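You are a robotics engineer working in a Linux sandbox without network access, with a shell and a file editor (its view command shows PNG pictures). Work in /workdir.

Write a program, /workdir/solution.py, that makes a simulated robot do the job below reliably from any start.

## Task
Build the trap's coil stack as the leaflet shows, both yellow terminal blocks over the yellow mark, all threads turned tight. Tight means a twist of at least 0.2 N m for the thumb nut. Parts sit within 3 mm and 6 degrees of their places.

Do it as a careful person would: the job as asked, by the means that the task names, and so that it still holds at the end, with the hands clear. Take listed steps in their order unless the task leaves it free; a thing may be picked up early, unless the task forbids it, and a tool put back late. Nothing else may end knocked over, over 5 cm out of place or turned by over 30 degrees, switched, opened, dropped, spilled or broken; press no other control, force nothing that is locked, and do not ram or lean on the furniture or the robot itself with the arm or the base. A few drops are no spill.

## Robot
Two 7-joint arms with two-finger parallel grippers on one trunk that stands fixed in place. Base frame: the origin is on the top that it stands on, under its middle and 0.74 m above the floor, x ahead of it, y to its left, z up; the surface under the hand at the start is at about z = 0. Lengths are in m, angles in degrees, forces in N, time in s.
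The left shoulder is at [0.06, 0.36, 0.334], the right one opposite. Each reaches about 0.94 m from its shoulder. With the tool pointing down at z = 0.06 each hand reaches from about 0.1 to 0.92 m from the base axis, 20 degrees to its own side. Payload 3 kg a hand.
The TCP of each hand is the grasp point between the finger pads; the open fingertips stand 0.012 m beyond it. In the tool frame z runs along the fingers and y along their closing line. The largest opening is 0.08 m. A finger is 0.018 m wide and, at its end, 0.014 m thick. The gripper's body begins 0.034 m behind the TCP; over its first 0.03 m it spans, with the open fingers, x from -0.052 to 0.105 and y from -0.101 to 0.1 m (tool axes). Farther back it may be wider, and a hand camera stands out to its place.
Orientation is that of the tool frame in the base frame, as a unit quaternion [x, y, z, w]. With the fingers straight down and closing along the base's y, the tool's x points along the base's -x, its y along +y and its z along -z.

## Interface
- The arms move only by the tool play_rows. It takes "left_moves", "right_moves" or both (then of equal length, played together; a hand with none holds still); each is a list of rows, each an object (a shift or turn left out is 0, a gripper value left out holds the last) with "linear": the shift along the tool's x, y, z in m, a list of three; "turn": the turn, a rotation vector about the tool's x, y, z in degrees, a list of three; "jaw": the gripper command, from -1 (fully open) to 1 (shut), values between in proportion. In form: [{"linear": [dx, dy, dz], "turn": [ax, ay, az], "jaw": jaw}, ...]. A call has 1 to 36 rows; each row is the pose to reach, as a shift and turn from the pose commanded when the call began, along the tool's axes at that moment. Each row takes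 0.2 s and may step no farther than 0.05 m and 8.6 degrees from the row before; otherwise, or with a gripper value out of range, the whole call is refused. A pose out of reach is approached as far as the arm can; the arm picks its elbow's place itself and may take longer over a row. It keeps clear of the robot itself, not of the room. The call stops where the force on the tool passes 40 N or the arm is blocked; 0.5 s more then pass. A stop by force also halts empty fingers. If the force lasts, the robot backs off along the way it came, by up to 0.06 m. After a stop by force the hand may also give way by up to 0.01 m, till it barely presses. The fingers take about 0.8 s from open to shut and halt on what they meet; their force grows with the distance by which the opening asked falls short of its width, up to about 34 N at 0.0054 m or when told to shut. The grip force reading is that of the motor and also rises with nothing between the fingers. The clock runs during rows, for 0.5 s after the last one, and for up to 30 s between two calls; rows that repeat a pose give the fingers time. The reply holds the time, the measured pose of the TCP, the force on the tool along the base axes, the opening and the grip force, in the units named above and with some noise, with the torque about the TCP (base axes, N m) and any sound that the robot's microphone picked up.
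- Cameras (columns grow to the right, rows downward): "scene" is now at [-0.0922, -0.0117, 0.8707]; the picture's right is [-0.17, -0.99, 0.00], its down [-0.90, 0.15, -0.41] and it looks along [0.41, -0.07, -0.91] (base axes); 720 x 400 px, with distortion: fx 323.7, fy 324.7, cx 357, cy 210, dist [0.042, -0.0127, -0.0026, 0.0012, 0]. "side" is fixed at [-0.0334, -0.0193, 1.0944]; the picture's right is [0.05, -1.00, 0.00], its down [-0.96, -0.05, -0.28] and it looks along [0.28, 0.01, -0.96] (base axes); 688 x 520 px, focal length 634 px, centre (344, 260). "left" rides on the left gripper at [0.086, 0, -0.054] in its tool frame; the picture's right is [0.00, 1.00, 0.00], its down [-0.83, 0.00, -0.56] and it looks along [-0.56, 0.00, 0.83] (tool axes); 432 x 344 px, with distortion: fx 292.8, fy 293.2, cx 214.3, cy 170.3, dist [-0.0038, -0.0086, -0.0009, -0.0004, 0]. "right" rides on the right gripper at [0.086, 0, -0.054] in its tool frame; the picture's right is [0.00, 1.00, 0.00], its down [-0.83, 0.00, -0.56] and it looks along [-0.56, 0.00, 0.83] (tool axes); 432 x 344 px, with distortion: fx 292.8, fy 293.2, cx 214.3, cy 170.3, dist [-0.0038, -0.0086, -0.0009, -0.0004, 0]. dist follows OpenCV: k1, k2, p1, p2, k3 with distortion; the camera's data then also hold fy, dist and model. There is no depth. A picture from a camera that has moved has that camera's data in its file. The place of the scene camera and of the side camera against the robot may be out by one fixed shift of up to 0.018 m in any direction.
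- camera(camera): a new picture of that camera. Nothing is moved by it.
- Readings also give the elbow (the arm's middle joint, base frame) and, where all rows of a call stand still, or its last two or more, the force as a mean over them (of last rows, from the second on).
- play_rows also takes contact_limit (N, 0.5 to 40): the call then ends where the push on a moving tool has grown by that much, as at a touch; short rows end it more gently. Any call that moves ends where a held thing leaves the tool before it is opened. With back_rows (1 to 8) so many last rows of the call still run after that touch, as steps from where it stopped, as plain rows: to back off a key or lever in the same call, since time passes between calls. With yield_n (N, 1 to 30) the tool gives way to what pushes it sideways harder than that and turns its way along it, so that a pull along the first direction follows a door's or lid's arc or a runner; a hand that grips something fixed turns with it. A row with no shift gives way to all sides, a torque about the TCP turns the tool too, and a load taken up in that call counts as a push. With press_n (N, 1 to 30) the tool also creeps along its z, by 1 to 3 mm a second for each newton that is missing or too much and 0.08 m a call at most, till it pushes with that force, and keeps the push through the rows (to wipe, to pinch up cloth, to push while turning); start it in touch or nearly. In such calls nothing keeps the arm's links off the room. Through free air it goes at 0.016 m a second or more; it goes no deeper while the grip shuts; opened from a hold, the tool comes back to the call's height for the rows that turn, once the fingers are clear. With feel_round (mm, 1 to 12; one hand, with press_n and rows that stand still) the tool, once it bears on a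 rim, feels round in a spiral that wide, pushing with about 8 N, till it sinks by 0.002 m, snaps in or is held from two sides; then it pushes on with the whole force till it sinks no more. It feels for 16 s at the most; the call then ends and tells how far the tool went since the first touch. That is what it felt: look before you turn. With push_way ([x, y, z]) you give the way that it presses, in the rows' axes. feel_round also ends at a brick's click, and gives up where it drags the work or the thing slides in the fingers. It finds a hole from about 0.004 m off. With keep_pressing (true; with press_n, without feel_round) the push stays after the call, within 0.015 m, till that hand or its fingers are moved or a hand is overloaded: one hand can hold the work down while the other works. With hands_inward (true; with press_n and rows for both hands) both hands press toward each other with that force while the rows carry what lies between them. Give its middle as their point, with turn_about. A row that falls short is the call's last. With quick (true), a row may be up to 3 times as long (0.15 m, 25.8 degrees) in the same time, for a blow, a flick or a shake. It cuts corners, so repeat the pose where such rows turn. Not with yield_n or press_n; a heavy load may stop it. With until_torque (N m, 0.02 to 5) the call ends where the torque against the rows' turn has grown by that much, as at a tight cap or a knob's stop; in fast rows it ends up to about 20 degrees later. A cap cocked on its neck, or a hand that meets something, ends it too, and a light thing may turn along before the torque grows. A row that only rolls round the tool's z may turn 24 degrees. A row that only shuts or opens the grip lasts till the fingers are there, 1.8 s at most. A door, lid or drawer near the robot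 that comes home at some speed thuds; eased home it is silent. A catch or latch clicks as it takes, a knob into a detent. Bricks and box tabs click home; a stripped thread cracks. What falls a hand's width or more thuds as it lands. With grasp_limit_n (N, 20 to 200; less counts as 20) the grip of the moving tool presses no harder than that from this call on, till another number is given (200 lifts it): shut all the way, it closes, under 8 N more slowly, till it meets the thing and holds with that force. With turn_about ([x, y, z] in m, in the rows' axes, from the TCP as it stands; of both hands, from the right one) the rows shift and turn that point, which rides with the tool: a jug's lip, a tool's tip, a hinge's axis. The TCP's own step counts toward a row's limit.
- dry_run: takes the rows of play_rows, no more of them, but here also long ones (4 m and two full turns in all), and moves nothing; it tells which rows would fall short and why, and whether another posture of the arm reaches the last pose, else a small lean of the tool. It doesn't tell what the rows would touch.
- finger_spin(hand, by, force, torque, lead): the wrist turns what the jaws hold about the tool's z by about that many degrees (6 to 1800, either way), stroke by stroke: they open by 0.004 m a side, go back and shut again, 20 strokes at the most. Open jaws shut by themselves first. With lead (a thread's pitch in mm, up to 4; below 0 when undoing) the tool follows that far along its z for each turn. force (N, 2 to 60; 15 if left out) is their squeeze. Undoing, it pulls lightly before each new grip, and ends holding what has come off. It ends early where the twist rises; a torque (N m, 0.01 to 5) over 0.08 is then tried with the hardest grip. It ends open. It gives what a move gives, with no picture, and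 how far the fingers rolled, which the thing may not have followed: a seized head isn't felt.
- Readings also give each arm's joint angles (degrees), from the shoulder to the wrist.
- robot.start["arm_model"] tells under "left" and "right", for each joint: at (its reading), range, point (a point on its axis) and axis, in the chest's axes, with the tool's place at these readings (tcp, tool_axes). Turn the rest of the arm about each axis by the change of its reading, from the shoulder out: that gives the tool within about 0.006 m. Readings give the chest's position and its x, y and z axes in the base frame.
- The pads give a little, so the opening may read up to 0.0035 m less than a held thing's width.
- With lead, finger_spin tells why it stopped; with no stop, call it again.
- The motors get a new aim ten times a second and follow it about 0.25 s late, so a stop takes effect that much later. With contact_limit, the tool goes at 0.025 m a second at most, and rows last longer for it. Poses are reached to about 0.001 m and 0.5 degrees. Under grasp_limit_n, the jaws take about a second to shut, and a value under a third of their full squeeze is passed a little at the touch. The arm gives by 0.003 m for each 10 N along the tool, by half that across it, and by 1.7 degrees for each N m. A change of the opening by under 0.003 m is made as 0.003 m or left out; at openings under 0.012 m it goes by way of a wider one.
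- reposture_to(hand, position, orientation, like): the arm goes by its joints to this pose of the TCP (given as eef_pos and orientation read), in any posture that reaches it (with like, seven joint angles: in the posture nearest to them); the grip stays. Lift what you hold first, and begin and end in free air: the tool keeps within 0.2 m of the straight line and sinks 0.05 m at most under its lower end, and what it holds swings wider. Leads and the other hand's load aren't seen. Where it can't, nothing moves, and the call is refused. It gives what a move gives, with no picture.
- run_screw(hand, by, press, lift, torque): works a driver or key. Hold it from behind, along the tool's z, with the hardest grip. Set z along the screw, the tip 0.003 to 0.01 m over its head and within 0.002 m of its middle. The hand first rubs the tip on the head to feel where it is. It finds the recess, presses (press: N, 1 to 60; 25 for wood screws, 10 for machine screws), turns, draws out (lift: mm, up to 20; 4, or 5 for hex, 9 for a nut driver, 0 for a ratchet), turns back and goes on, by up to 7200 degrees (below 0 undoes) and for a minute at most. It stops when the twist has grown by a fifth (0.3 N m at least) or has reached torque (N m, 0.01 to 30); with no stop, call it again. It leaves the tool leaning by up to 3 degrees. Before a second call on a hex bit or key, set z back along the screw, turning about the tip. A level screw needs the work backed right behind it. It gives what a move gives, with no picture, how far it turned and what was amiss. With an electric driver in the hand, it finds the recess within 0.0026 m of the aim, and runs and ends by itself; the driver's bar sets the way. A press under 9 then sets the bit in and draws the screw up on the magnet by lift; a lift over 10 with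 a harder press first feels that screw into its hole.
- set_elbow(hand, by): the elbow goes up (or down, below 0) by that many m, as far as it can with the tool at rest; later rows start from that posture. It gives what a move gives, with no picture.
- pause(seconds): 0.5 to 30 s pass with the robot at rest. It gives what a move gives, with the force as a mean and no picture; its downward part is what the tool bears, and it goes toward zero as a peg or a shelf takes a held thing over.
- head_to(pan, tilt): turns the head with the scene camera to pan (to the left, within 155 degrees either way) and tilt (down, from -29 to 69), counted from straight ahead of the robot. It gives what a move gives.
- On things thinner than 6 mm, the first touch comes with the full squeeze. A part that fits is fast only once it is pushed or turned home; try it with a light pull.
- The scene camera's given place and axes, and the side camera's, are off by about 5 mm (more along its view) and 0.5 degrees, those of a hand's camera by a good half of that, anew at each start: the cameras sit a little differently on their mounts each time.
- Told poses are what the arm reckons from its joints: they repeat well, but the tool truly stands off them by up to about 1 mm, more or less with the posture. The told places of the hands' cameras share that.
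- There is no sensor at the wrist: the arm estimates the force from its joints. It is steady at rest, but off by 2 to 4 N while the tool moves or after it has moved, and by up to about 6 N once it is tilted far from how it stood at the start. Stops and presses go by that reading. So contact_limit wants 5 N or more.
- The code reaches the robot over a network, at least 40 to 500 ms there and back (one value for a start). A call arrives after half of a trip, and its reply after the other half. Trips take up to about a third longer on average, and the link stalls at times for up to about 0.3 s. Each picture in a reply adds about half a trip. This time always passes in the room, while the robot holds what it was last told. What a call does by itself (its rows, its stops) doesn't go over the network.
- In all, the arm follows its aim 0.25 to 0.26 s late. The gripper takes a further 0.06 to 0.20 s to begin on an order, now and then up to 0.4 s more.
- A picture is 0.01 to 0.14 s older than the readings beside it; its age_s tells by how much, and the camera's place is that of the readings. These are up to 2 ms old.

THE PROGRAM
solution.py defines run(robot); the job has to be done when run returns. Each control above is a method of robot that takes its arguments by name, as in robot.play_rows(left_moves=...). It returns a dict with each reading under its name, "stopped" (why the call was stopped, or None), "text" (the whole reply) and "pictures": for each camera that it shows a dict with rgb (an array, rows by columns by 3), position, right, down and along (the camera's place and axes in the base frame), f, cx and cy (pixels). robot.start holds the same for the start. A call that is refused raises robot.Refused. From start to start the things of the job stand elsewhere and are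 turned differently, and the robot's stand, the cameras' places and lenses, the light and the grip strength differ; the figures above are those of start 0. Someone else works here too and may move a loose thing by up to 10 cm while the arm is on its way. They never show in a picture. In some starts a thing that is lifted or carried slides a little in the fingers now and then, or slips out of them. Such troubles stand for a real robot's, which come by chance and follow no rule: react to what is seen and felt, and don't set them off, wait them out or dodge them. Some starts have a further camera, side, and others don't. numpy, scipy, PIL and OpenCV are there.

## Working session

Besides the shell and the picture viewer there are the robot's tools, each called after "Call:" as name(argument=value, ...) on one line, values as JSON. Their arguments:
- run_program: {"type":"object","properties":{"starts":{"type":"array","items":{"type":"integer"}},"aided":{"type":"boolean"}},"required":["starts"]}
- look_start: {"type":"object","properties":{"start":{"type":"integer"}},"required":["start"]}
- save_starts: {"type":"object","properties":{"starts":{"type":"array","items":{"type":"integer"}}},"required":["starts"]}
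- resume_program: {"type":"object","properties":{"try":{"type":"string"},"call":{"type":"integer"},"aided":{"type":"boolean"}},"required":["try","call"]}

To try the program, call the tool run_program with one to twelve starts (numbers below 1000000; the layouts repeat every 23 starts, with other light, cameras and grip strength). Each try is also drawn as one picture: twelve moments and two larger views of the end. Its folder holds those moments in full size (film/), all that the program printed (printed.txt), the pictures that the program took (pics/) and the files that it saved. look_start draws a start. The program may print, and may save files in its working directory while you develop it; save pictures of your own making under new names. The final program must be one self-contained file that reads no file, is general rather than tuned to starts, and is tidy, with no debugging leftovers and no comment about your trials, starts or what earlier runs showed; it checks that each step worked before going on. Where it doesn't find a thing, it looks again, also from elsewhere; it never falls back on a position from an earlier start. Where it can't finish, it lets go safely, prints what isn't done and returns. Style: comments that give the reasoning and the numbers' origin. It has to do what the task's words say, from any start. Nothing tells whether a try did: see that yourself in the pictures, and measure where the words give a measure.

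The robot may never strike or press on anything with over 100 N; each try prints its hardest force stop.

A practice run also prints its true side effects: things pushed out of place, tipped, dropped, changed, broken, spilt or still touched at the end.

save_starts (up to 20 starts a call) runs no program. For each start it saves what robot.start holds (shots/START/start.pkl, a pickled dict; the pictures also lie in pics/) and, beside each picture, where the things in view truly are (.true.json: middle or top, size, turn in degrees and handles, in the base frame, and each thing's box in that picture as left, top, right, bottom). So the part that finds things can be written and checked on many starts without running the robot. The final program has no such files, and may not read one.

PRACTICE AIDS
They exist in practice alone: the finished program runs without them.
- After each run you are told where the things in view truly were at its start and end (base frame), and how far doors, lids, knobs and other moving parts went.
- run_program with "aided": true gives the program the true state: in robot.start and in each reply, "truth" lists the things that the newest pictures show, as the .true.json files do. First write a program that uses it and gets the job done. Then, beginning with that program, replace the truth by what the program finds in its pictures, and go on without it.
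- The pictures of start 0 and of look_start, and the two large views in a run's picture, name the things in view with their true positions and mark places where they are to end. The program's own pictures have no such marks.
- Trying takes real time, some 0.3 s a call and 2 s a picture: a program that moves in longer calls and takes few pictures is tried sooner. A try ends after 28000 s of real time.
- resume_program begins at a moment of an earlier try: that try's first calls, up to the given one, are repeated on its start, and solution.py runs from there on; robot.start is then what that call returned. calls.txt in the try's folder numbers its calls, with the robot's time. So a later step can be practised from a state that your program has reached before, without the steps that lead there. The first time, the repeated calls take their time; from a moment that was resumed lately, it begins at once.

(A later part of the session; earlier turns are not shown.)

```bash
cd /workdir; sed -n 45,112p src/20_vision.py; cat src/30_kin.py
```

```text
        """Where points given in the camera's own frame show (OpenCV's lens model, kept to where it holds)."""
        plain = points[..., :2] / np.maximum(points[..., 2:], NEAREST)
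        x, y = np.moveaxis(np.clip(plain, -1.3, 1.3), -1, 0)
        k1, k2, p1, p2, k3 = self.lens
        r2 = x * x + y * y
        k = r2 * (k1 + r2 * (k2 + r2 * k3))
        bent = np.stack([x * k + 2 * p1 * x * y + p2 * (r2 + 2 * x * x),
                         y * k + 2 * p2 * x * y + p1 * (r2 + 2 * y * y)], -1)
        return (plain + bent) * self.focal + self.centre

    def project(self, points):
        return self.pixels(apply(inv(self.pose), points))

    def on_plane(self, pixels, height):
        """Where these pixels meet a level plane."""
        matrix = np.array([[self.focal[0], 0, self.centre[0]], [0, self.focal[1], self.centre[1]], [0, 0, 1]])
        rays = cv2.undistortPoints(np.array(pixels, float).reshape(-1, 1, 2), matrix, self.lens)[:, 0]
        rays = np.c_[rays, np.ones(len(rays))] @ self.pose[:3, :3].T
        return self.pose[:3, 3] + rays * (height - self.pose[2, 3]) / np.minimum(rays[:, 2:], -1e-3)

    def shows(self, points):
        return sample(self.open, self.project(points)) > 0.99

    def patch(self, corners):
        """The pixels behind which the convex thing with these corners lies; it may reach past the camera."""
        points = apply(inv(self.pose), corners)
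        front, back = points[points[:, 2] > NEAREST], points[points[:, 2] <= NEAREST]
        cuts = [a + (b - a) * (NEAREST - a[2]) / (b[2] - a[2]) for a in front for b in back]
        mask = np.zeros(self.open.shape, np.uint8)
        if len(front):
            hull = cv2.convexHull(self.pixels(np.vstack([front, *cuts])).round().astype(np.int32))
            cv2.fillConvexPoly(mask, hull, 1)
        return mask > 0

    def cover(self, corners):
        self.open[cv2.dilate(self.patch(corners).astype(np.uint8), np.ones((5, 5))) > 0] = 0

    def keep_to(self, wanted):
        """Leaves out the pixels that look at places on the table which are not wanted."""
        coarse = np.dstack(np.meshgrid(*(np.arange(2, length, 4) for length in self.size)))
        keep = wanted(self.on_plane(coarse, 0.01)).reshape(coarse.shape[:2]).astype(np.float32)
        self.open *= cv2.resize(keep, tuple(self.size), interpolation=cv2.INTER_NEAREST)

    def mat(self):
        """1 on the mat: the greenest of what shows, and all that joins on to it without an edge.

        Glare and shadow change the mat's colour as much as a part does, but softly."""
        red, blue, _ = np.moveaxis(blur(self.colour, 1.0), 2, 0)
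        purple = np.where(np.abs(blue) < 0.55, red + 0.25 * blue, 1)
        green = purple < np.percentile(purple[self.open > 0], 5) + 0.15
        rough = np.linalg.norm(blur(self.logs, 1.2) - blur(self.logs, 2.5), axis=2)
        smooth = ((rough < 0.008 + 2.5 * np.median(rough)) * self.open).astype(np.uint8)
        _, patches = cv2.connectedComponents(cv2.morphologyEx(cv2.erode(smooth, np.ones((3, 3))), cv2.MORPH_OPEN, np.ones((7, 7))))
        greenness = np.bincount(patches.ravel(), green.ravel()) / np.bincount(patches.ravel())
        return (green | ((greenness > 0.1)[patches] & (patches > 0))).astype(np.float32)

    def tints(self):
        """Each pixel's colour less that of the mat round it, which takes out the light's colour."""
        weight = cv2.erode(self.mat * self.open, np.ones((5, 5)))[..., None]
        small = cv2.resize(np.dstack([self.colour * weight, weight]), None, fx=1 / 8, fy=1 / 8,
                           interpolation=cv2.INTER_AREA)
        small = blur(small, 2) + 0.02 * blur(small, 8) + 1e-4 * small.mean((0, 1))
        return self.colour - cv2.resize(small[..., :3] / (small[..., 3:] + 1e-12), tuple(self.size))

    def strange(self):

# ---------------------------------------------------------------- the arms' shape and reach

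# Link lengths and joint ranges as the robot's arm model gives them, with all joints at zero.
# The left arm is the mirror image of the right one.
UPPER_ARM = np.array([0.0825, 0, 0.316])
FOREARM = np.array([-0.0825, 0, 0.384])
WRIST = np.array([-0.088, 0, 0.207])
# Joint 2 is cut short where reposture_to stops keeping to the posture asked for, and joint 6 where
# the hand nears the forearm.
LOWEST = np.array([-164, -70, -164, 6, -164, -33, -209])
HIGHEST = np.array([164, 99, 164, 174, 164, 130, 119])

# Balls that cover the right arm: link, x, y, z, radius (mm). Links 0 to 2 are counted from the
# shoulder, 3 from the elbow, 4 and 5 from the wrist, and 6, the gripper and its camera, from the TCP.
BALLS = np.array(
    [(0, 0, y, z, 62) for y, z in ((-68, 0), (68, 0), (-30, -75), (30, -75))]
    + [(1, 0, y, 80, 60) for y in (-30, 30)]
    + [(2, 0, 0, 160, 60), (2, 35, 0, 240, 66), (3, 0, -52, 0, 60), (3, 0, 52, 0, 60),
       (3, -50, 0, 60, 66), (3, -82, 0, 130, 58), (3, -82, 0, 190, 56),
       (4, 0, 45, -140, 50), (4, 0, 75, -75, 42), (4, 0, 75, 0, 55), (4, 0, 0, 0, 55),
       (5, -45, 0, 0, 55), (5, -88, 0, -5, 50), (5, -88, 0, 40, 48),
       (6, 0, 0, -120, 45), (6, 0, -58, -125, 32), (6, 0, 58, -125, 32),
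       (6, 0, -91, -45, 12), (6, 0, 91, -45, 12), (6, -30, 0, -58, 22),
       (6, 86, 0, -54, 20), (6, 52, 0, -68, 16), (6, 72, 0, -85, 18)]
    + [(6, 0, y, -64, 30) for y in (-75, -45, -15, 15, 45, 75)], float) * [1, MM, MM, MM, MM]


def finger_balls(opening):
    """Balls round both fingers, which are 14 mm thick at the end and thicker toward the root."""
    return np.array([(6, 0, side * (opening / 2 + out), z, radius) for side in (-1, 1)
                     for out, z, radius in ((0.007, 0.002, 0.011), (0.009, -0.013, 0.012),
                                            (0.013, -0.026, 0.014))])


def load_balls(held):
    """Balls round a part whose pose is given in the tool's frame."""
    steps = [np.linspace(0.012 - a, a - 0.012, 4) if a > 0.015 else [0] for a in held.kind.half[:2]]
    middles = apply(held.middle(), np.array(list(itertools.product(*steps, [0]))))
    return np.c_[np.full(len(middles), 6), middles, np.full(len(middles), 0.016)]


class Linkage:
    """Where an arm's links are for given joint angles (degrees), and the other way round."""

    def __init__(self, side):
        self.side = side  # 1 for the left arm, -1 for the right
        self.shoulder = np.array([0.06, 0.36 * side, 0.334])
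        self.sense = np.array([-side, 1, -side, 1, -side, 1, -side])

    def links(self, joints):
        """Axes and origins of the seven links, for one posture or an array of them."""
        angles = np.radians(joints) * self.sense
        axes = list(itertools.accumulate((spin("zy"[i % 2], angles[..., i]) for i in range(7)), np.matmul))
        elbow = self.shoulder + axes[2] @ UPPER_ARM
        wrist = elbow + axes[3] @ FOREARM
        shoulder = np.broadcast_to(self.shoulder, elbow.shape)
        return axes, [shoulder] * 3 + [elbow, wrist, wrist, wrist + axes[5] @ WRIST]

    def tool(self, joints):
        axes, origins = self.links(joints)
        return frame(axes[6], origins[6])

    def balls(self, joints, balls):
        """The balls' middles in the base frame: postures by balls by 3."""
        axes, origins = (np.stack(part, 1)[:, balls[:, 0].astype(int)] for part in self.links(joints))
        local = balls[:, 1:4].copy()
        local[balls[:, 0] < 6, 1] *= -self.side
        return origins + np.einsum("knij,nj->kni", axes, local)

    def postures(self, pose):
        """All postures that give this tool pose, with joint 7 stepped through its range.

        Joint 7 fixes the wrist's place, that fixes the elbow's bend, and the line from the
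        shoulder to the wrist, seen from both sides of the wrist, then fixes joints 5 and 6."""
        q7 = np.radians(np.arange(LOWEST[6], HIGHEST[6], 1.5)) * self.sense[6]
        hand = pose[:3, :3] @ spin("z", -q7)
        span = pose[:3, 3] - hand @ WRIST - self.shoulder
        upper, fore = np.linalg.norm(UPPER_ARM), np.linalg.norm(FOREARM)
        found = []
        with np.errstate(invalid="ignore", divide="ignore"):
            q4 = (np.arccos(((span ** 2).sum(1) - upper ** 2 - fore ** 2) / (2 * upper * fore))
                  + math.atan2(UPPER_ARM[0], UPPER_ARM[2]) - math.atan2(FOREARM[0], FOREARM[2]))
            from_arm = spin("y", -q4) @ UPPER_ARM + FOREARM
            from_hand = np.einsum("nji,nj->ni", hand, span)
            for flip in (1, -1):
                q6 = (np.arctan2(-from_hand[:, 0], from_hand[:, 2])
                      + flip * np.arccos(from_arm[:, 2] / np.hypot(from_hand[:, 0], from_hand[:, 2])))
                between = np.einsum("nij,nj->ni", spin("y", q6), from_hand)
                q5 = np.arctan2(0, from_arm[:, 0]) - np.arctan2(between[:, 1], between[:, 0])
                m = hand @ spin("y", -q6) @ spin("z", -q5) @ spin("y", -q4)
                for k in (1, -1):
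                    found.append(np.c_[np.arctan2(k * m[:, 1, 2], k * m[:, 0, 2]), k * np.arccos(m[:, 2, 2]),
                                       np.arctan2(k * m[:, 2, 1], -k * m[:, 2, 0]), q4, q5, q6, q7])
            joints = (np.degrees(np.vstack(found)) * self.sense - LOWEST) % 360 + LOWEST
            return joints[(joints <= HIGHEST).all(1)]

    def follow(self, joints, pose):
        """The postures along a straight move, which the arm makes with the least joint motion."""
        start = self.tool(joints)
        way = offset(start, pose)
        steps = 1 + int(max(np.linalg.norm(way[:3]) / 0.012, np.linalg.norm(way[3:]) / 0.1))
        path = [joints]
        for k in [*range(1, steps + 1), steps]:
            axes, origins = self.links(path[-1])
            pivots = np.array([axes[i][:, (2, 1)[i % 2]] for i in range(7)]) * self.sense[:, None]
            jacobian = np.vstack([np.cross(pivots, origins[6] - np.array(origins)).T, pivots.T])
            error = offset(frame(axes[6], origins[6]), start @ nudge(way * k / steps))
            error = np.r_[axes[6] @ error[:3], axes[6] @ error[3:]]
            path.append(path[-1] + np.degrees(np.linalg.pinv(jacobian) @ error))


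def room_to_limits(joints):
    return np.minimum(joints - LOWEST, HIGHEST - joints).min(-1)


def awkwardness(joints):
    """A cost for postures near a joint's limit, twisted far from elbow-up, or with the wrist bent back."""
    near = np.exp(-np.minimum(joints - LOWEST, HIGHEST - joints) / 6).sum(-1)
    return 3 * near + ((joints[..., [0, 2, 4]] / [200, 130, 160]) ** 2).sum(-1) + (joints[..., 5] < 12)


def block(pose, half, radius=0.0):
    """An obstacle: a box with these half sizes, grown by radius in its own x and y."""
    return inv(pose), half, radius


def blocks_of(solids, pose):
    """A block for each solid that is more than a skin."""
    return [block(pose @ shift(*solid.middle), solid.half * [1 - solid.round, 1 - solid.round, 1],
                  solid.half[0] * solid.round) for solid in solids if solid.half[2] > 2 * MM]


def distances(points, blocks):
    """From each point to the nearest block."""
    poses, halves, radii = (np.array(part, np.float32) for part in zip(*blocks))
    local = points.reshape(-1, 3).astype(np.float32) @ poses[:, :3, :3].reshape(-1, 3).T
    beyond = np.maximum(np.abs(local + poses[:, :3, 3].ravel()) - halves.ravel(), 0) ** 2
    across = np.maximum(np.sqrt(beyond[:, 0::3] + beyond[:, 1::3]) - radii, 0)
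    return np.sqrt((across ** 2 + beyond[:, 2::3]).min(1)).reshape(points.shape[:-1])


def pedestal(side):
    """An arm's fixed column and the foot that trails behind it, as the cameras show them."""
    return [block(shift(0.06, 0.36 * side, 0.15), (0, 0, 0.15), 0.064),
            block(shift(0.0, 0.36 * side, 0.04), (0.06, 0.005, 0.045), 0.07),
            block(shift(-0.03, 0.36 * side, 0.01), (0.045, 0.075, 0.012), 0.02)]


# The head's post: a round foot, a plate on it, a bar that leans back by 10 degrees, and the head.
POST = [block(shift(0, 0, 0.045), (0, 0, 0.045), 0.05),
        block(shift(-0.016, 0, 0.1), (0.09, 0.025, 0.012)),
        block(shift(0, 0, 0.11) @ turn("y", -10) @ shift(z=0.36), (0, 0, 0.36), 0.024),
        block(shift(-0.12, 0, 0.87), (0, 0, 0.08), 0.11)]

SHY = 15 * MM  # the robot seldom agrees to go nearer to itself than this


def keep_out(side):
    """Round each column's foot the robot keeps more room than it needs; dry_run gave the size."""
    return block(shift(0.069, 0.35 * side, 0.06), (0, 0, 0.06), 0.081)


class Space:
    """Tells where one arm may be, with what it holds, and finds ways there.

    other: blocks for the other arm. barred: tool poses that the robot would not go to."""

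    def __init__(self, linkage, blocks, other, opening, held=None, barred=()):
        self.linkage, self.barred = linkage, barred
        self.blocks = blocks + POST
        self.own = pedestal(linkage.side) + [keep_out(linkage.side)]
        self.other = other + pedestal(-linkage.side) + [keep_out(-linkage.side)]
        self.hand = np.vstack([BALLS, finger_balls(opening)])
        self.laden = np.vstack([self.hand, load_balls(held)]) if held else self.hand

    def room(self, joints, at_work=False):
        """For each posture, the least room to the things round it, and that to the robot itself.

        In case something has been overlooked, the links stay 60 mm over the table and the hand
        30 mm. At work the fingers may come down to it, and their load is meant to touch."""
        balls = self.hand if at_work else self.laden
        link, radius = balls[:, 0], balls[:, 4]
        middles = self.linkage.balls(joints, balls)

        def to(blocks, first_link):
            return (distances(middles[:, link >= first_link], blocks) - radius[link >= first_link]).min(1)

        height = middles[..., 2] - radius - np.where(link < 6, 0.06, 0 if at_work else 0.03)
        outer, inner = link >= 4, link <= 2
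        pairs = np.linalg.norm(middles[:, outer, None] - middles[:, None, inner], axis=3)
        pairs -= radius[outer, None] + radius[inner]
        # With the wrist nearly over the shoulder, joint 1 is ill defined and the robot goes its own way.
        off_axis = np.hypot(*(self.linkage.links(joints)[1][4] - self.linkage.shoulder)[:, :2].T) - 0.11
        return (np.minimum(to(self.blocks, 1), height[:, :len(BALLS) if at_work else None].min(1)),
                np.min([pairs.min((1, 2)), off_axis, to(self.own, 3), to(self.other, 2)], 0))

    def allows(self, path, spare=1):
        """Whether a straight move through these postures is smooth, in range and touches nothing.

        A plan asks for some to spare, since the true move will differ a little from it."""
        return (room_to_limits(path).min() > 1.5 * spare and np.abs(np.diff(path, axis=0)).max() < 26 / spare
                and np.min(self.room(path, True)) > 0.5 * MM)

    def reach(self, start, end, near):
        """The cheapest posture at start from which a straight move gets to end: (cost, joints)."""
        options = self.linkage.postures(end)
        options = options[room_to_limits(options) > 3]
        from_barred = np.array([size_of(offset(start, pose)) for pose in self.barred])
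        if not len(options) or (from_barred < 0.02).any():
            return None
        things, itself = self.room(options, True)
        cost = (awkwardness(options) + np.abs(options - near).max(1) / 300 + 4 * np.exp(-from_barred / 0.04).sum()
                + 3 * np.exp(-things / 0.012) + 3 * np.exp((SHY - itself) / 0.012))
        cost[np.minimum(things, itself) < 2.5 * MM] = np.inf
        for _ in range(6):
            if cost.min() == np.inf:
                break
            best = options[cost.argmin()]
            path = self.linkage.follow(best, start)
            if self.allows(path, 2) and np.min(self.room(path[-1:])) > 0.008:
                return cost.min() + awkwardness(path[-1]) / 2, path[-1]
            cost[np.abs(options - best).max(1) < 15] = np.inf
        return None

    def route(self, start, goal, rng, direct=True):
        """Postures from start to goal, with a free straight line in joint space between each two."""
        def clearance(path):
            things, itself = self.room(path)
            return np.minimum(things, itself - SHY)

        ends = np.array([start, goal])
        at_ends = clearance(ends) - 0.001
        steepest = max(60, *(slant(self.linkage.tool(q) @ DOWN) + 10 for q in (start, goal)))

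        def roomy(path):  # 15 mm off everything, or less close to an end that has less
            need = (at_ends + np.abs(path[:, None] - ends).max(2) * 0.0005).min(1)
            return (clearance(path) >= np.minimum(need, 0.015)).all()

        def free(a, b):
            path = np.linspace(a, b, 2 + int(np.abs(a - b).max() / 1.5))
            if self.linkage.links(path)[0][6][:, 2, 2].max() > -math.cos(math.radians(steepest)):
                return False
            return roomy(path[::5]) and roomy(path)

        def shorten(path):
            if len(path) <= 2:
                return path
            last = next(k for k in range(len(path) - 1, 0, -1) if k == 1 or free(path[0], path[k]))
            return path[:1] + shorten(path[last:])

        if direct:  # straight there, or else over things
            over = [self.linkage.follow(q, raised(self.linkage.tool(q), 0.08))[-1] for q in ends]
            for between in ([], over[:1], over[1:], over):
                path = [start, *between, goal]
                if all(room_to_limits(q) > 2 for q in between) and all(map(free, path, path[1:])):
                    return path
        # Two trees grow from the ends, toward postures strewn ever wider round the direct line.
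        trees, tips = [[[start]], [[goal]]], [start[None], goal[None]]

        def nearest(side, posture):
            return trees[side][np.abs(tips[side] - posture).sum(1).argmin()]

        for k in range(9000):
            side = k % 2
            aim = start + (goal - start) * rng.random() + rng.normal(0, 12 + min(k / 8, 45), 7)
            aim = np.clip(aim, LOWEST + 3, HIGHEST - 3)
            branch = nearest(side, aim)
            aim = branch[-1] + (aim - branch[-1]) * min(1, rng.uniform(10, 60) / np.abs(aim - branch[-1]).max())
            if not (roomy(aim[None]) and free(branch[-1], aim)):
                continue
            trees[side].append(branch + [aim])
            tips[side] = np.vstack([tips[side], aim])
            facing = nearest(1 - side, aim)
            if free(aim, facing[-1]):
                path = (branch + [aim] + facing[::-1])[::1 - 2 * side]
                return shorten(path) if direct else path
        return None
```

```bash
cd /workdir; cat src/40_arm.py src/50_bench.py
```

```text
# ---------------------------------------------------------------- moving one arm

FOLDED = np.array([0, -47, 0, 114, 0, 113, 0.0])  # the hand high over its own shoulder, out of the head's view


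class Arm:
    """One arm with its gripper and camera. readings is shared by both and kept up to date."""

    def __init__(self, robot, readings, name):
        self.robot, self.readings, self.name = robot, readings, name
        self.linkage = Linkage(1 if name == "left" else -1)
        self.aim = self.pose()  # the commanded pose, from which rows count
        self.opening, self.shut = 0.08, False
        self.held = None  # a Thing, with its pose in the tool's frame
        self.lost_at = None  # the tool's pose when a part slipped out
        self.mount = np.eye(4)
        self.parked = np.r_[self.joints()[0], FOLDED[1:]]  # not swung round until the wall's place is known
        self.barred = []  # tool poses that the robot refused or fell short of
        self.base = None  # the base's pose as this arm's joints and camera have it
        self.camera = inv(self.aim) @ View(robot.start["pictures"][name]).pose

    def call(self, control, **arguments):
        try:
            reply = getattr(self.robot, control)(**arguments)
        except self.robot.Refused as refusal:
            raise Refusal(f"{control} was refused ({refusal})") from refusal
        self.readings.update(reply)
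        return reply

    def read(self, what):
        return self.readings[f"{self.name}_{what}"]

    def pose(self):
        return frame(Rotation.from_quat(self.read("orientation")).as_matrix(), self.read("eef_pos"))

    def joints(self):
        return np.array(self.read("joint angles"))

    def grips(self, kind):
        """Whether the jaws stand at this kind's width. Pads give, and round parts sink into their grooves."""
        return abs(self.read("finger_gap") - kind.width) < 2.5 * MM and self.read("finger_force") > 8

    def arrive(self, goal, stopped, slack):
        """Notes where a move ended. A row that falls short is not told, so the pose is checked too."""
        error = offset(goal, self.pose())
        astray = np.linalg.norm(error[:3]) > slack or np.linalg.norm(error[3:]) > math.radians(3)
        self.aim = self.pose() if stopped or astray else goal
        if self.held and ("left the tool" in (stopped or "") or self.read("finger_gap") < self.held.kind.width - 5 * MM):
            name, self.held, self.lost_at = self.held.kind.name, None, self.pose()
            raise Trouble(f"the {name} slipped out of the fingers")
        if astray and not stopped:
            raise Trouble(f"the {self.name} arm fell short of its aim")

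    def moves(self, ways):
        """The argument of play_rows or dry_run for these offsets from the commanded pose."""
        return {f"{self.name}_moves": [{"linear": way[:3].tolist(), "turn": np.degrees(way[3:]).tolist()}
                                       for way in ways]}

    def would_reach(self, poses):
        """Whether the robot agrees to go straight from pose to pose."""
        reply = self.call("dry_run", **self.moves(offset(self.aim, pose) for pose in poses))
        return "fall short" not in reply["text"]

    def slide(self, goal, step=0.025, ease=1.0, **options):
        """A straight move; with ease over 1 it slows toward its end. Gives why it was stopped, if it was."""
        way = offset(self.aim, goal)
        count = math.ceil(ease * max(np.linalg.norm(way[:3]) / step, np.linalg.norm(way[3:]) / 0.1))
        shares = 1 - np.linspace(1, 0, min(max(count, 1), 36) + 1)[1:] ** ease
        stopped = self.call("play_rows", **self.moves(np.outer(shares, way)), **options)["stopped"]
        self.arrive(goal, stopped, 4 * MM)
        return stopped

    def feel(self, goal, newtons=7):
        """A slow straight move that ends at a touch. Under 6 N the force's own error would stop it."""
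        return self.slide(goal, 0.005, 1.5, contact_limit=newtons)

    def feel_for_hole(self):
        """Spirals on what the part bears on until it sinks. Gives whether it sank."""
        start = self.pose()
        self.call("play_rows", **self.moves(np.zeros((3, 6))), press_n=8, feel_round=4,
                  push_way=(-start[2, :3]).tolist())
        self.arrive(self.pose(), None, 4 * MM)
        return start[2, 3] - self.aim[2, 3] > 2 * MM

    def set_jaws(self, opening, **options):
        self.call("play_rows", **{f"{self.name}_moves": [{"jaw": 1 - opening / 0.04}]}, **options)
        self.opening, self.shut = max(opening, self.read("finger_gap")), opening == 0

    def swing(self, joints):
        """A move that is straight in the joints, cut up to keep reposture_to's bounds.

        Gives False if the robot refused it, or took another posture than the one asked for."""
        def by_halves():
            return self.swing((start + joints) / 2) and self.swing(joints)

        start, goal = self.joints(), self.linkage.tool(joints)
        track = self.linkage.links(np.linspace(start, joints, 21))[1][6]
        if (np.linalg.norm(track - np.linspace(track[0], track[-1], 21), axis=1).max() > 0.15
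                or track[:, 2].min() < track[[0, -1], 2].min() - 0.035):
            return by_halves()
        try:
            stopped = self.call("reposture_to", hand=self.name, position=goal[:3, 3].tolist(), like=joints.tolist(),
                                orientation=Rotation.from_matrix(goal[:3, :3]).as_quat().tolist())["stopped"]
        except Refusal:
            return np.abs(joints - start).max() > 20 and by_halves()
        self.arrive(goal, stopped, 4 * MM)
        if stopped:
            raise Trouble(f"the {self.name} arm was stopped on its way: {stopped}")
        return np.abs(self.joints() - joints).max() < 15

    def view(self):
        """A picture from the hand's camera, without the fingers."""
        view = View(self.call("camera", camera=self.name)["pictures"][self.name], self.mount)
        inner = self.read("finger_gap") / 2
        for side in (-1, 1):
            view.cover(apply(self.pose(), np.array(
                [(x, side * (inner + y), z) for x in (-0.0105, 0.0105)
                 for y, z in ((0, 0.012), (0.014, 0.012), (0, -0.034), (0.028, -0.034))])))
        return view

    def blocks(self, joints):
        """This arm in a posture, as an obstacle for the other."""
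        balls = BALLS[[0, 1, 2, 3, 6, 8, 9, 12, 15, 18, 21, 26, 29, 34]]
        middles = self.linkage.balls(joints[None], balls)[0]
        return [block(shift(*middle), (0, 0, radius), radius) for middle, radius in zip(middles, balls[:, 4] + 0.04 * (balls[:, 0] > 0))]


# ---------------------------------------------------------------- knowing what is where

class Bench:
    """What is known of the table, and the moves that serve to find it out."""

    def __init__(self, robot):
        readings = dict(robot.start)
        self.arms = [Arm(robot, readings, name) for name in ("left", "right")]
        self.active = None  # one arm works at a time
        self.base = self.leaflet = None
        self.head_error = np.zeros(3)  # the shift that sets the head's camera right
        self.overview = None  # the head's latest picture
        self.loose, self.built = [], []
        self.last_seen = None  # where to begin looking for a part that has gone missing
        self.dropped = None  # the kind of a part that may have fallen anywhere
        self.sides = itertools.count()  # each search looks from another side than the last
        self.rng = np.random.default_rng(0)

    def wall(self):
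        return [] if self.base is None else blocks_of(WALL + TOOLS, self.base)

    def fixtures(self):
        """Blocks for the leaflet, the wall behind it, the base and what is built on it."""
        if self.leaflet is None:  # until it has been seen, anything ahead may be as high as it is
            return [block(shift(0.9, 0, 0), (0.65, 1.0, 0.255))] + self.wall()
        board = LEAFLET[0]
        # The rods count as thin: the gripper is narrower where it passes them than its balls are.
        return ([block(self.leaflet @ LEAFLET_LEAN @ shift(*board.middle), board.half + 0.008),
                 block(self.leaflet @ shift(0, 0.17, 0), (0.215, 0.03, 0.265)),
                 block(self.base, (0.09, 0.075, BASE_TOP * MM)), *self.wall()]
                + [block(self.base @ shift(x * MM, y * MM), (0, 0, ROD_TOP * MM), 1 * MM) for x, y in RODS]
                + [each for part in self.built for each in blocks_of(part.kind.solids, self.base @ part.pose)])

    def screens(self):
        return [solid.screen(part.pose) for part in self.built for solid in part.kind.solids]

    def space(self, arm, opening=None, held=None, without=None):
        other = next(each for each in self.arms if each is not arm)
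        blocks = self.fixtures() + [each for thing in self.loose if thing is not without
                                    for each in blocks_of(thing.kind.solids[:2], thing.pose)]
        posture = other.parked if other is self.active else other.joints()
        return Space(arm.linkage, blocks, other.blocks(posture), opening or arm.opening, held, arm.barred)

    def travel(self, arm, joints):
        """Takes an arm to a posture, by another way if the robot refuses the first."""
        if self.active not in (None, arm):
            self.travel(self.active, self.active.parked)
        self.active = arm
        goal = arm.linkage.tool(joints)
        for attempt in range(4):
            path = self.space(arm, held=arm.held).route(arm.joints(), joints, self.rng, direct=attempt == 0)
            if path is None:
                break
            if all(arm.swing(posture) for posture in path[1:]) or size_of(offset(goal, arm.aim)) < 1 * MM:
                return
        arm.barred.append(goal)
        raise Trouble(f"no way was found for the {arm.name} arm")

    def park(self):
        for arm in self.arms:
            if np.abs(arm.joints() - arm.parked).max() > 5:
                self.travel(arm, arm.parked)
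                self.active = None

    def viewpoints(self, arm, spot, distance):
        """Postures that give the arm's camera a clear view of a spot: (cost, joints, heading), best first."""
        space = self.space(arm)
        sight = arm.camera[:3, :3] @ [0, -0.12, 1]  # above the picture's middle, clear of the fingers
        found = []
        for tilt, yaw in itertools.product((0, 25), range(0, 360, 30)):
            pose = turn("z", yaw) @ DOWN @ turn("y", tilt)
            eye = spot - pose[:3, :3] @ sight * distance
            pose[:3, 3] = eye - pose[:3, :3] @ arm.camera[:3, 3]
            line = np.linspace(spot, eye, 12)[4:]
            if distances(line, POST + pedestal(1) + pedestal(-1) + self.fixtures()[:1]).min() > 0.025:
                option = space.reach(pose, pose, arm.joints())
                if option:
                    found.append((option[0] + tilt / 100 + 0.5 * (arm is not self.active), option[1], yaw))
        return sorted(found, key=lambda each: each[0])

    def on_mat(self, places):
        """The mat is 1.4 m wide and reaches to the wall; the robot's feet stand on it."""
        x, y = places[:, 0] - 0.06, np.abs(np.abs(places[:, 1]) - 0.36)
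        feet = (np.hypot(x, y) < 0.08) | (x < 0.04) & (y < 0.12) | (np.hypot(*places[:, :2].T) < 0.06)
        return (np.abs(apply(inv(self.base), places)[:, :2] - [0, -0.01]) < [0.69, 0.41]).all(1) & ~feet

    def fallen(self, view):
        """Sightings of the kind that was dropped, on or against the base, the stack or other parts."""
        kind = self.dropped
        blocks = self.fixtures() + [each for thing in self.loose if not thing.kind.small and thing.kind is not kind
                                    for each in blocks_of(thing.kind.solids, thing.pose)]

        def credible(thing):
            if kind.period:
                return thing.lowest() > -4 * MM and (thing.lowest() > 3 * MM or slant(thing.pose) > 3)
            if any(apart(thing.middle(), self.base @ shift(x * MM, y * MM)) < 0.009 for x, y in RODS):
                return kind is NUT and thing.upright() and thing.lowest() > 0.09 and not any(
                    part.kind is NUT and apart(thing.pose, self.base @ part.pose) < 0.02 for part in self.built)
            foot, middle = distances(np.array([thing.footing()[:3, 3], thing.middle()[:3, 3]]), blocks)
            return thing.lowest() > 3 * MM and foot < 5 * MM and middle > 3 * MM  # borne, and not sunk in

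        return list(filter(credible, perched(view, kind)))

    def note(self, view):
        """Brings the list of loose parts up to date from a picture. Gives those that it shows."""
        kinds = [kind for kind in KINDS if sum(part.kind is kind for part in self.built) < kind.count]
        view.cover(apply(self.leaflet @ LEAFLET_LEAN, LEAFLET[0].corners() * [1.06, 1.04, 1]))
        view.keep_to(self.on_mat)
        close = view.pose[2, 3] < 0.42 and view.open.any()
        things = self.fallen(view) if self.dropped and close else []
        for solid in BASE.solids + TOOLS + self.screens():
            view.cover(apply(self.base, solid.corners()))
        if view.open.any():
            # A sleeve is easily knocked over; a nut topples only in a fall.
            toppled = [SLEEVE, self.dropped] + [thing.kind for thing in self.loose if not thing.upright()]
            things += [thing for kind in kinds for thing in candidates(view, kind, kind in toppled)]
        # A piece of a part that is half out of sight can pass for a smaller part.
        cut = [thing for thing in self.loose if not view.shows(apply(thing.pose, thing.kind.corners)).all()]
        seen = [thing for thing in sightings(view, things, self.loose) if thing.lowest() > 3 * MM
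                or not any(other.kind.radius > thing.kind.radius and other.holds(thing) for other in cut)]
        for kind in kinds:
            new = [thing for thing in seen if thing.kind is kind]
            old = [thing for thing in self.loose if thing.kind is kind and not any(each.holds(thing) for each in seen)
                   and all(apart(thing.middle(), each.middle()) > 0.035 for each in new)]
            old.sort(key=lambda thing: view.shows(thing.middle()[None, :3, 3])[0])  # missed here: doubtful
            left = kind.count - sum(part.kind is kind for part in self.built)
            self.loose = [thing for thing in self.loose if thing.kind is not kind] + (new + old)[:left + 1]
        return seen

    def head_view(self):
        self.overview = View(self.arms[0].call("camera", camera="scene")["pictures"]["scene"])
        self.overview.pose[:3, 3] += self.head_error
        return self.overview

    def find_base(self, view):
        """Notes the base if the picture shows it, and with it where the arms can wait clear of the wall."""
        bases = sightings(view, candidates(view, BASE))
        if bases:
            self.base = bases[0].pose
            for arm in self.arms:
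                postures = FOLDED + np.outer([0, 10, -10, 20, -20, 30, -30, 45, -45], np.eye(7)[0])
                room = Space(arm.linkage, self.wall(), [], 0.08).room(postures)[0]
                arm.parked = postures[np.minimum(room, 0.02).argmax()]
        return bool(bases)

    def survey(self):
        """Finds the base, the leaflet and the parts, and sets the cameras right against the base."""
        self.find_base(self.head_view())
        for pan in (None, 0, 25, -25):
            self.park()
            if pan is not None:
                self.arms[0].call("head_to", pan=pan, tilt=64)
            view = self.head_view()
            leaflet = find_leaflet(view)
            if self.find_base(view) and leaflet is not None:
                break
        else:
            raise Trouble("the base and the leaflet were not found")
        self.leaflet, by_head = leaflet, self.base
        for arm in self.arms:
            self.calibrate(arm)
        self.head_error = self.base[:3, 3] - by_head[:3, 3]
        self.leaflet = shift(*self.head_error) @ leaflet
        view.pose[:3, 3] += self.head_error
        self.note(view)

    def calibrate(self, arm):
        """Finds how a hand's camera truly sits, from views of the bare base from three sides.

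        An error in the camera's place turns with the hand, while the base stays put."""
        views, poses, headings = [], [], []
        for distance in (0.32, 0.25, 0.28, 0.3, 0.34, 0.27):
            options = self.viewpoints(arm, self.base[:3, 3] + [0, 0, 0.03], distance)
            if not options:
                continue
            _, joints, yaw = min(options, key=lambda each: each[0] + sum(
                3 * math.exp(-(wrap(each[2] - other) / 70) ** 2) for other in headings))
            self.travel(arm, joints)
            view = arm.view()
            headings.append(yaw)
            found = [thing.pose for thing in sightings(view, candidates(view, BASE)) if apart(thing.pose, self.base) < 0.12]
            if not found:
                continue
            views, poses = views + [view], poses + found[:1]
            if len(views) < 3:
                continue
            guess = level(*np.mean(poses, 0)[:2, 3], 0, heading(np.mean(poses, 0)))
            numbers, share = fit(views, BASE.solids, lambda n, each: inv(each.told @ nudge(n[:6])) @ guess @ nudge(n[6:]),
                                 np.r_[spreads(2.5, 2.5, 5, 0.4, 0.4, 0.4), spreads(5, 5, 0, 0, 0, 1)], 8)
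            if share > 0.55:
                arm.mount, arm.base = nudge(numbers[:6]), guess @ nudge(numbers[6:])
                self.base = arm.base
                return
        raise Trouble(f"the {arm.name} hand's camera did not make out the base")

    def look_at(self, spot, distance, choice=0):
        """The arm that sees a spot best and its picture, or None. choice picks another side to look from."""
        for _ in range(3):
            options = [(*option, arm) for arm in self.arms for option in self.viewpoints(arm, spot, distance)]
            if not options:
                break
            best = min(options, key=lambda each: each[0])
            _, joints, _, arm = min(options, key=lambda each: each[0] + abs(wrap(each[2] - best[2] - 110 * choice)) / 60)
            try:
                self.travel(arm, joints)
                return arm, arm.view()
            except Trouble as trouble:
                print(f"Looking from elsewhere: {trouble}.")
        return None

    def look_for_parts(self, spot, distance=0.3, choice=0):
        look = self.look_at(np.array([*spot[:2], 0]), distance, choice)
        if look:
            self.note(look[1])

    def search_for(self, kind, near):
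        """Makes sure that a part of this kind is known. Gives False if none is found.

        It looks near the part's last place, by the head, then all over. If that is in vain the part
        may have fallen onto something, so the next rounds begin at the base and allow for that."""
        def known():
            return any(thing.kind is kind for thing in self.loose)

        spots = [apply(self.base, np.array([x, y, 0]))
                 for x in np.linspace(-0.52, 0.52, 5) for y in (0.22, -0.02, -0.25)]
        for _ in range(3):
            for _ in range(3 if self.dropped else 1):
                if near is not None and not known():
                    self.look_for_parts(near, 0.27, next(self.sides))
            if not known():
                self.park()
                self.note(self.head_view())
            todo = list(spots)
            while todo and not known():
                here = (self.active or self.arms[0]).pose()[:3, 3]
                nearest = np.linalg.norm(todo - here, axis=1).argmin()
                self.look_for_parts(todo.pop(nearest), 0.36, next(self.sides) if self.dropped else 0)
            if known():
                return True
            self.dropped, near = kind, self.base[:3, 3]
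        return False
```

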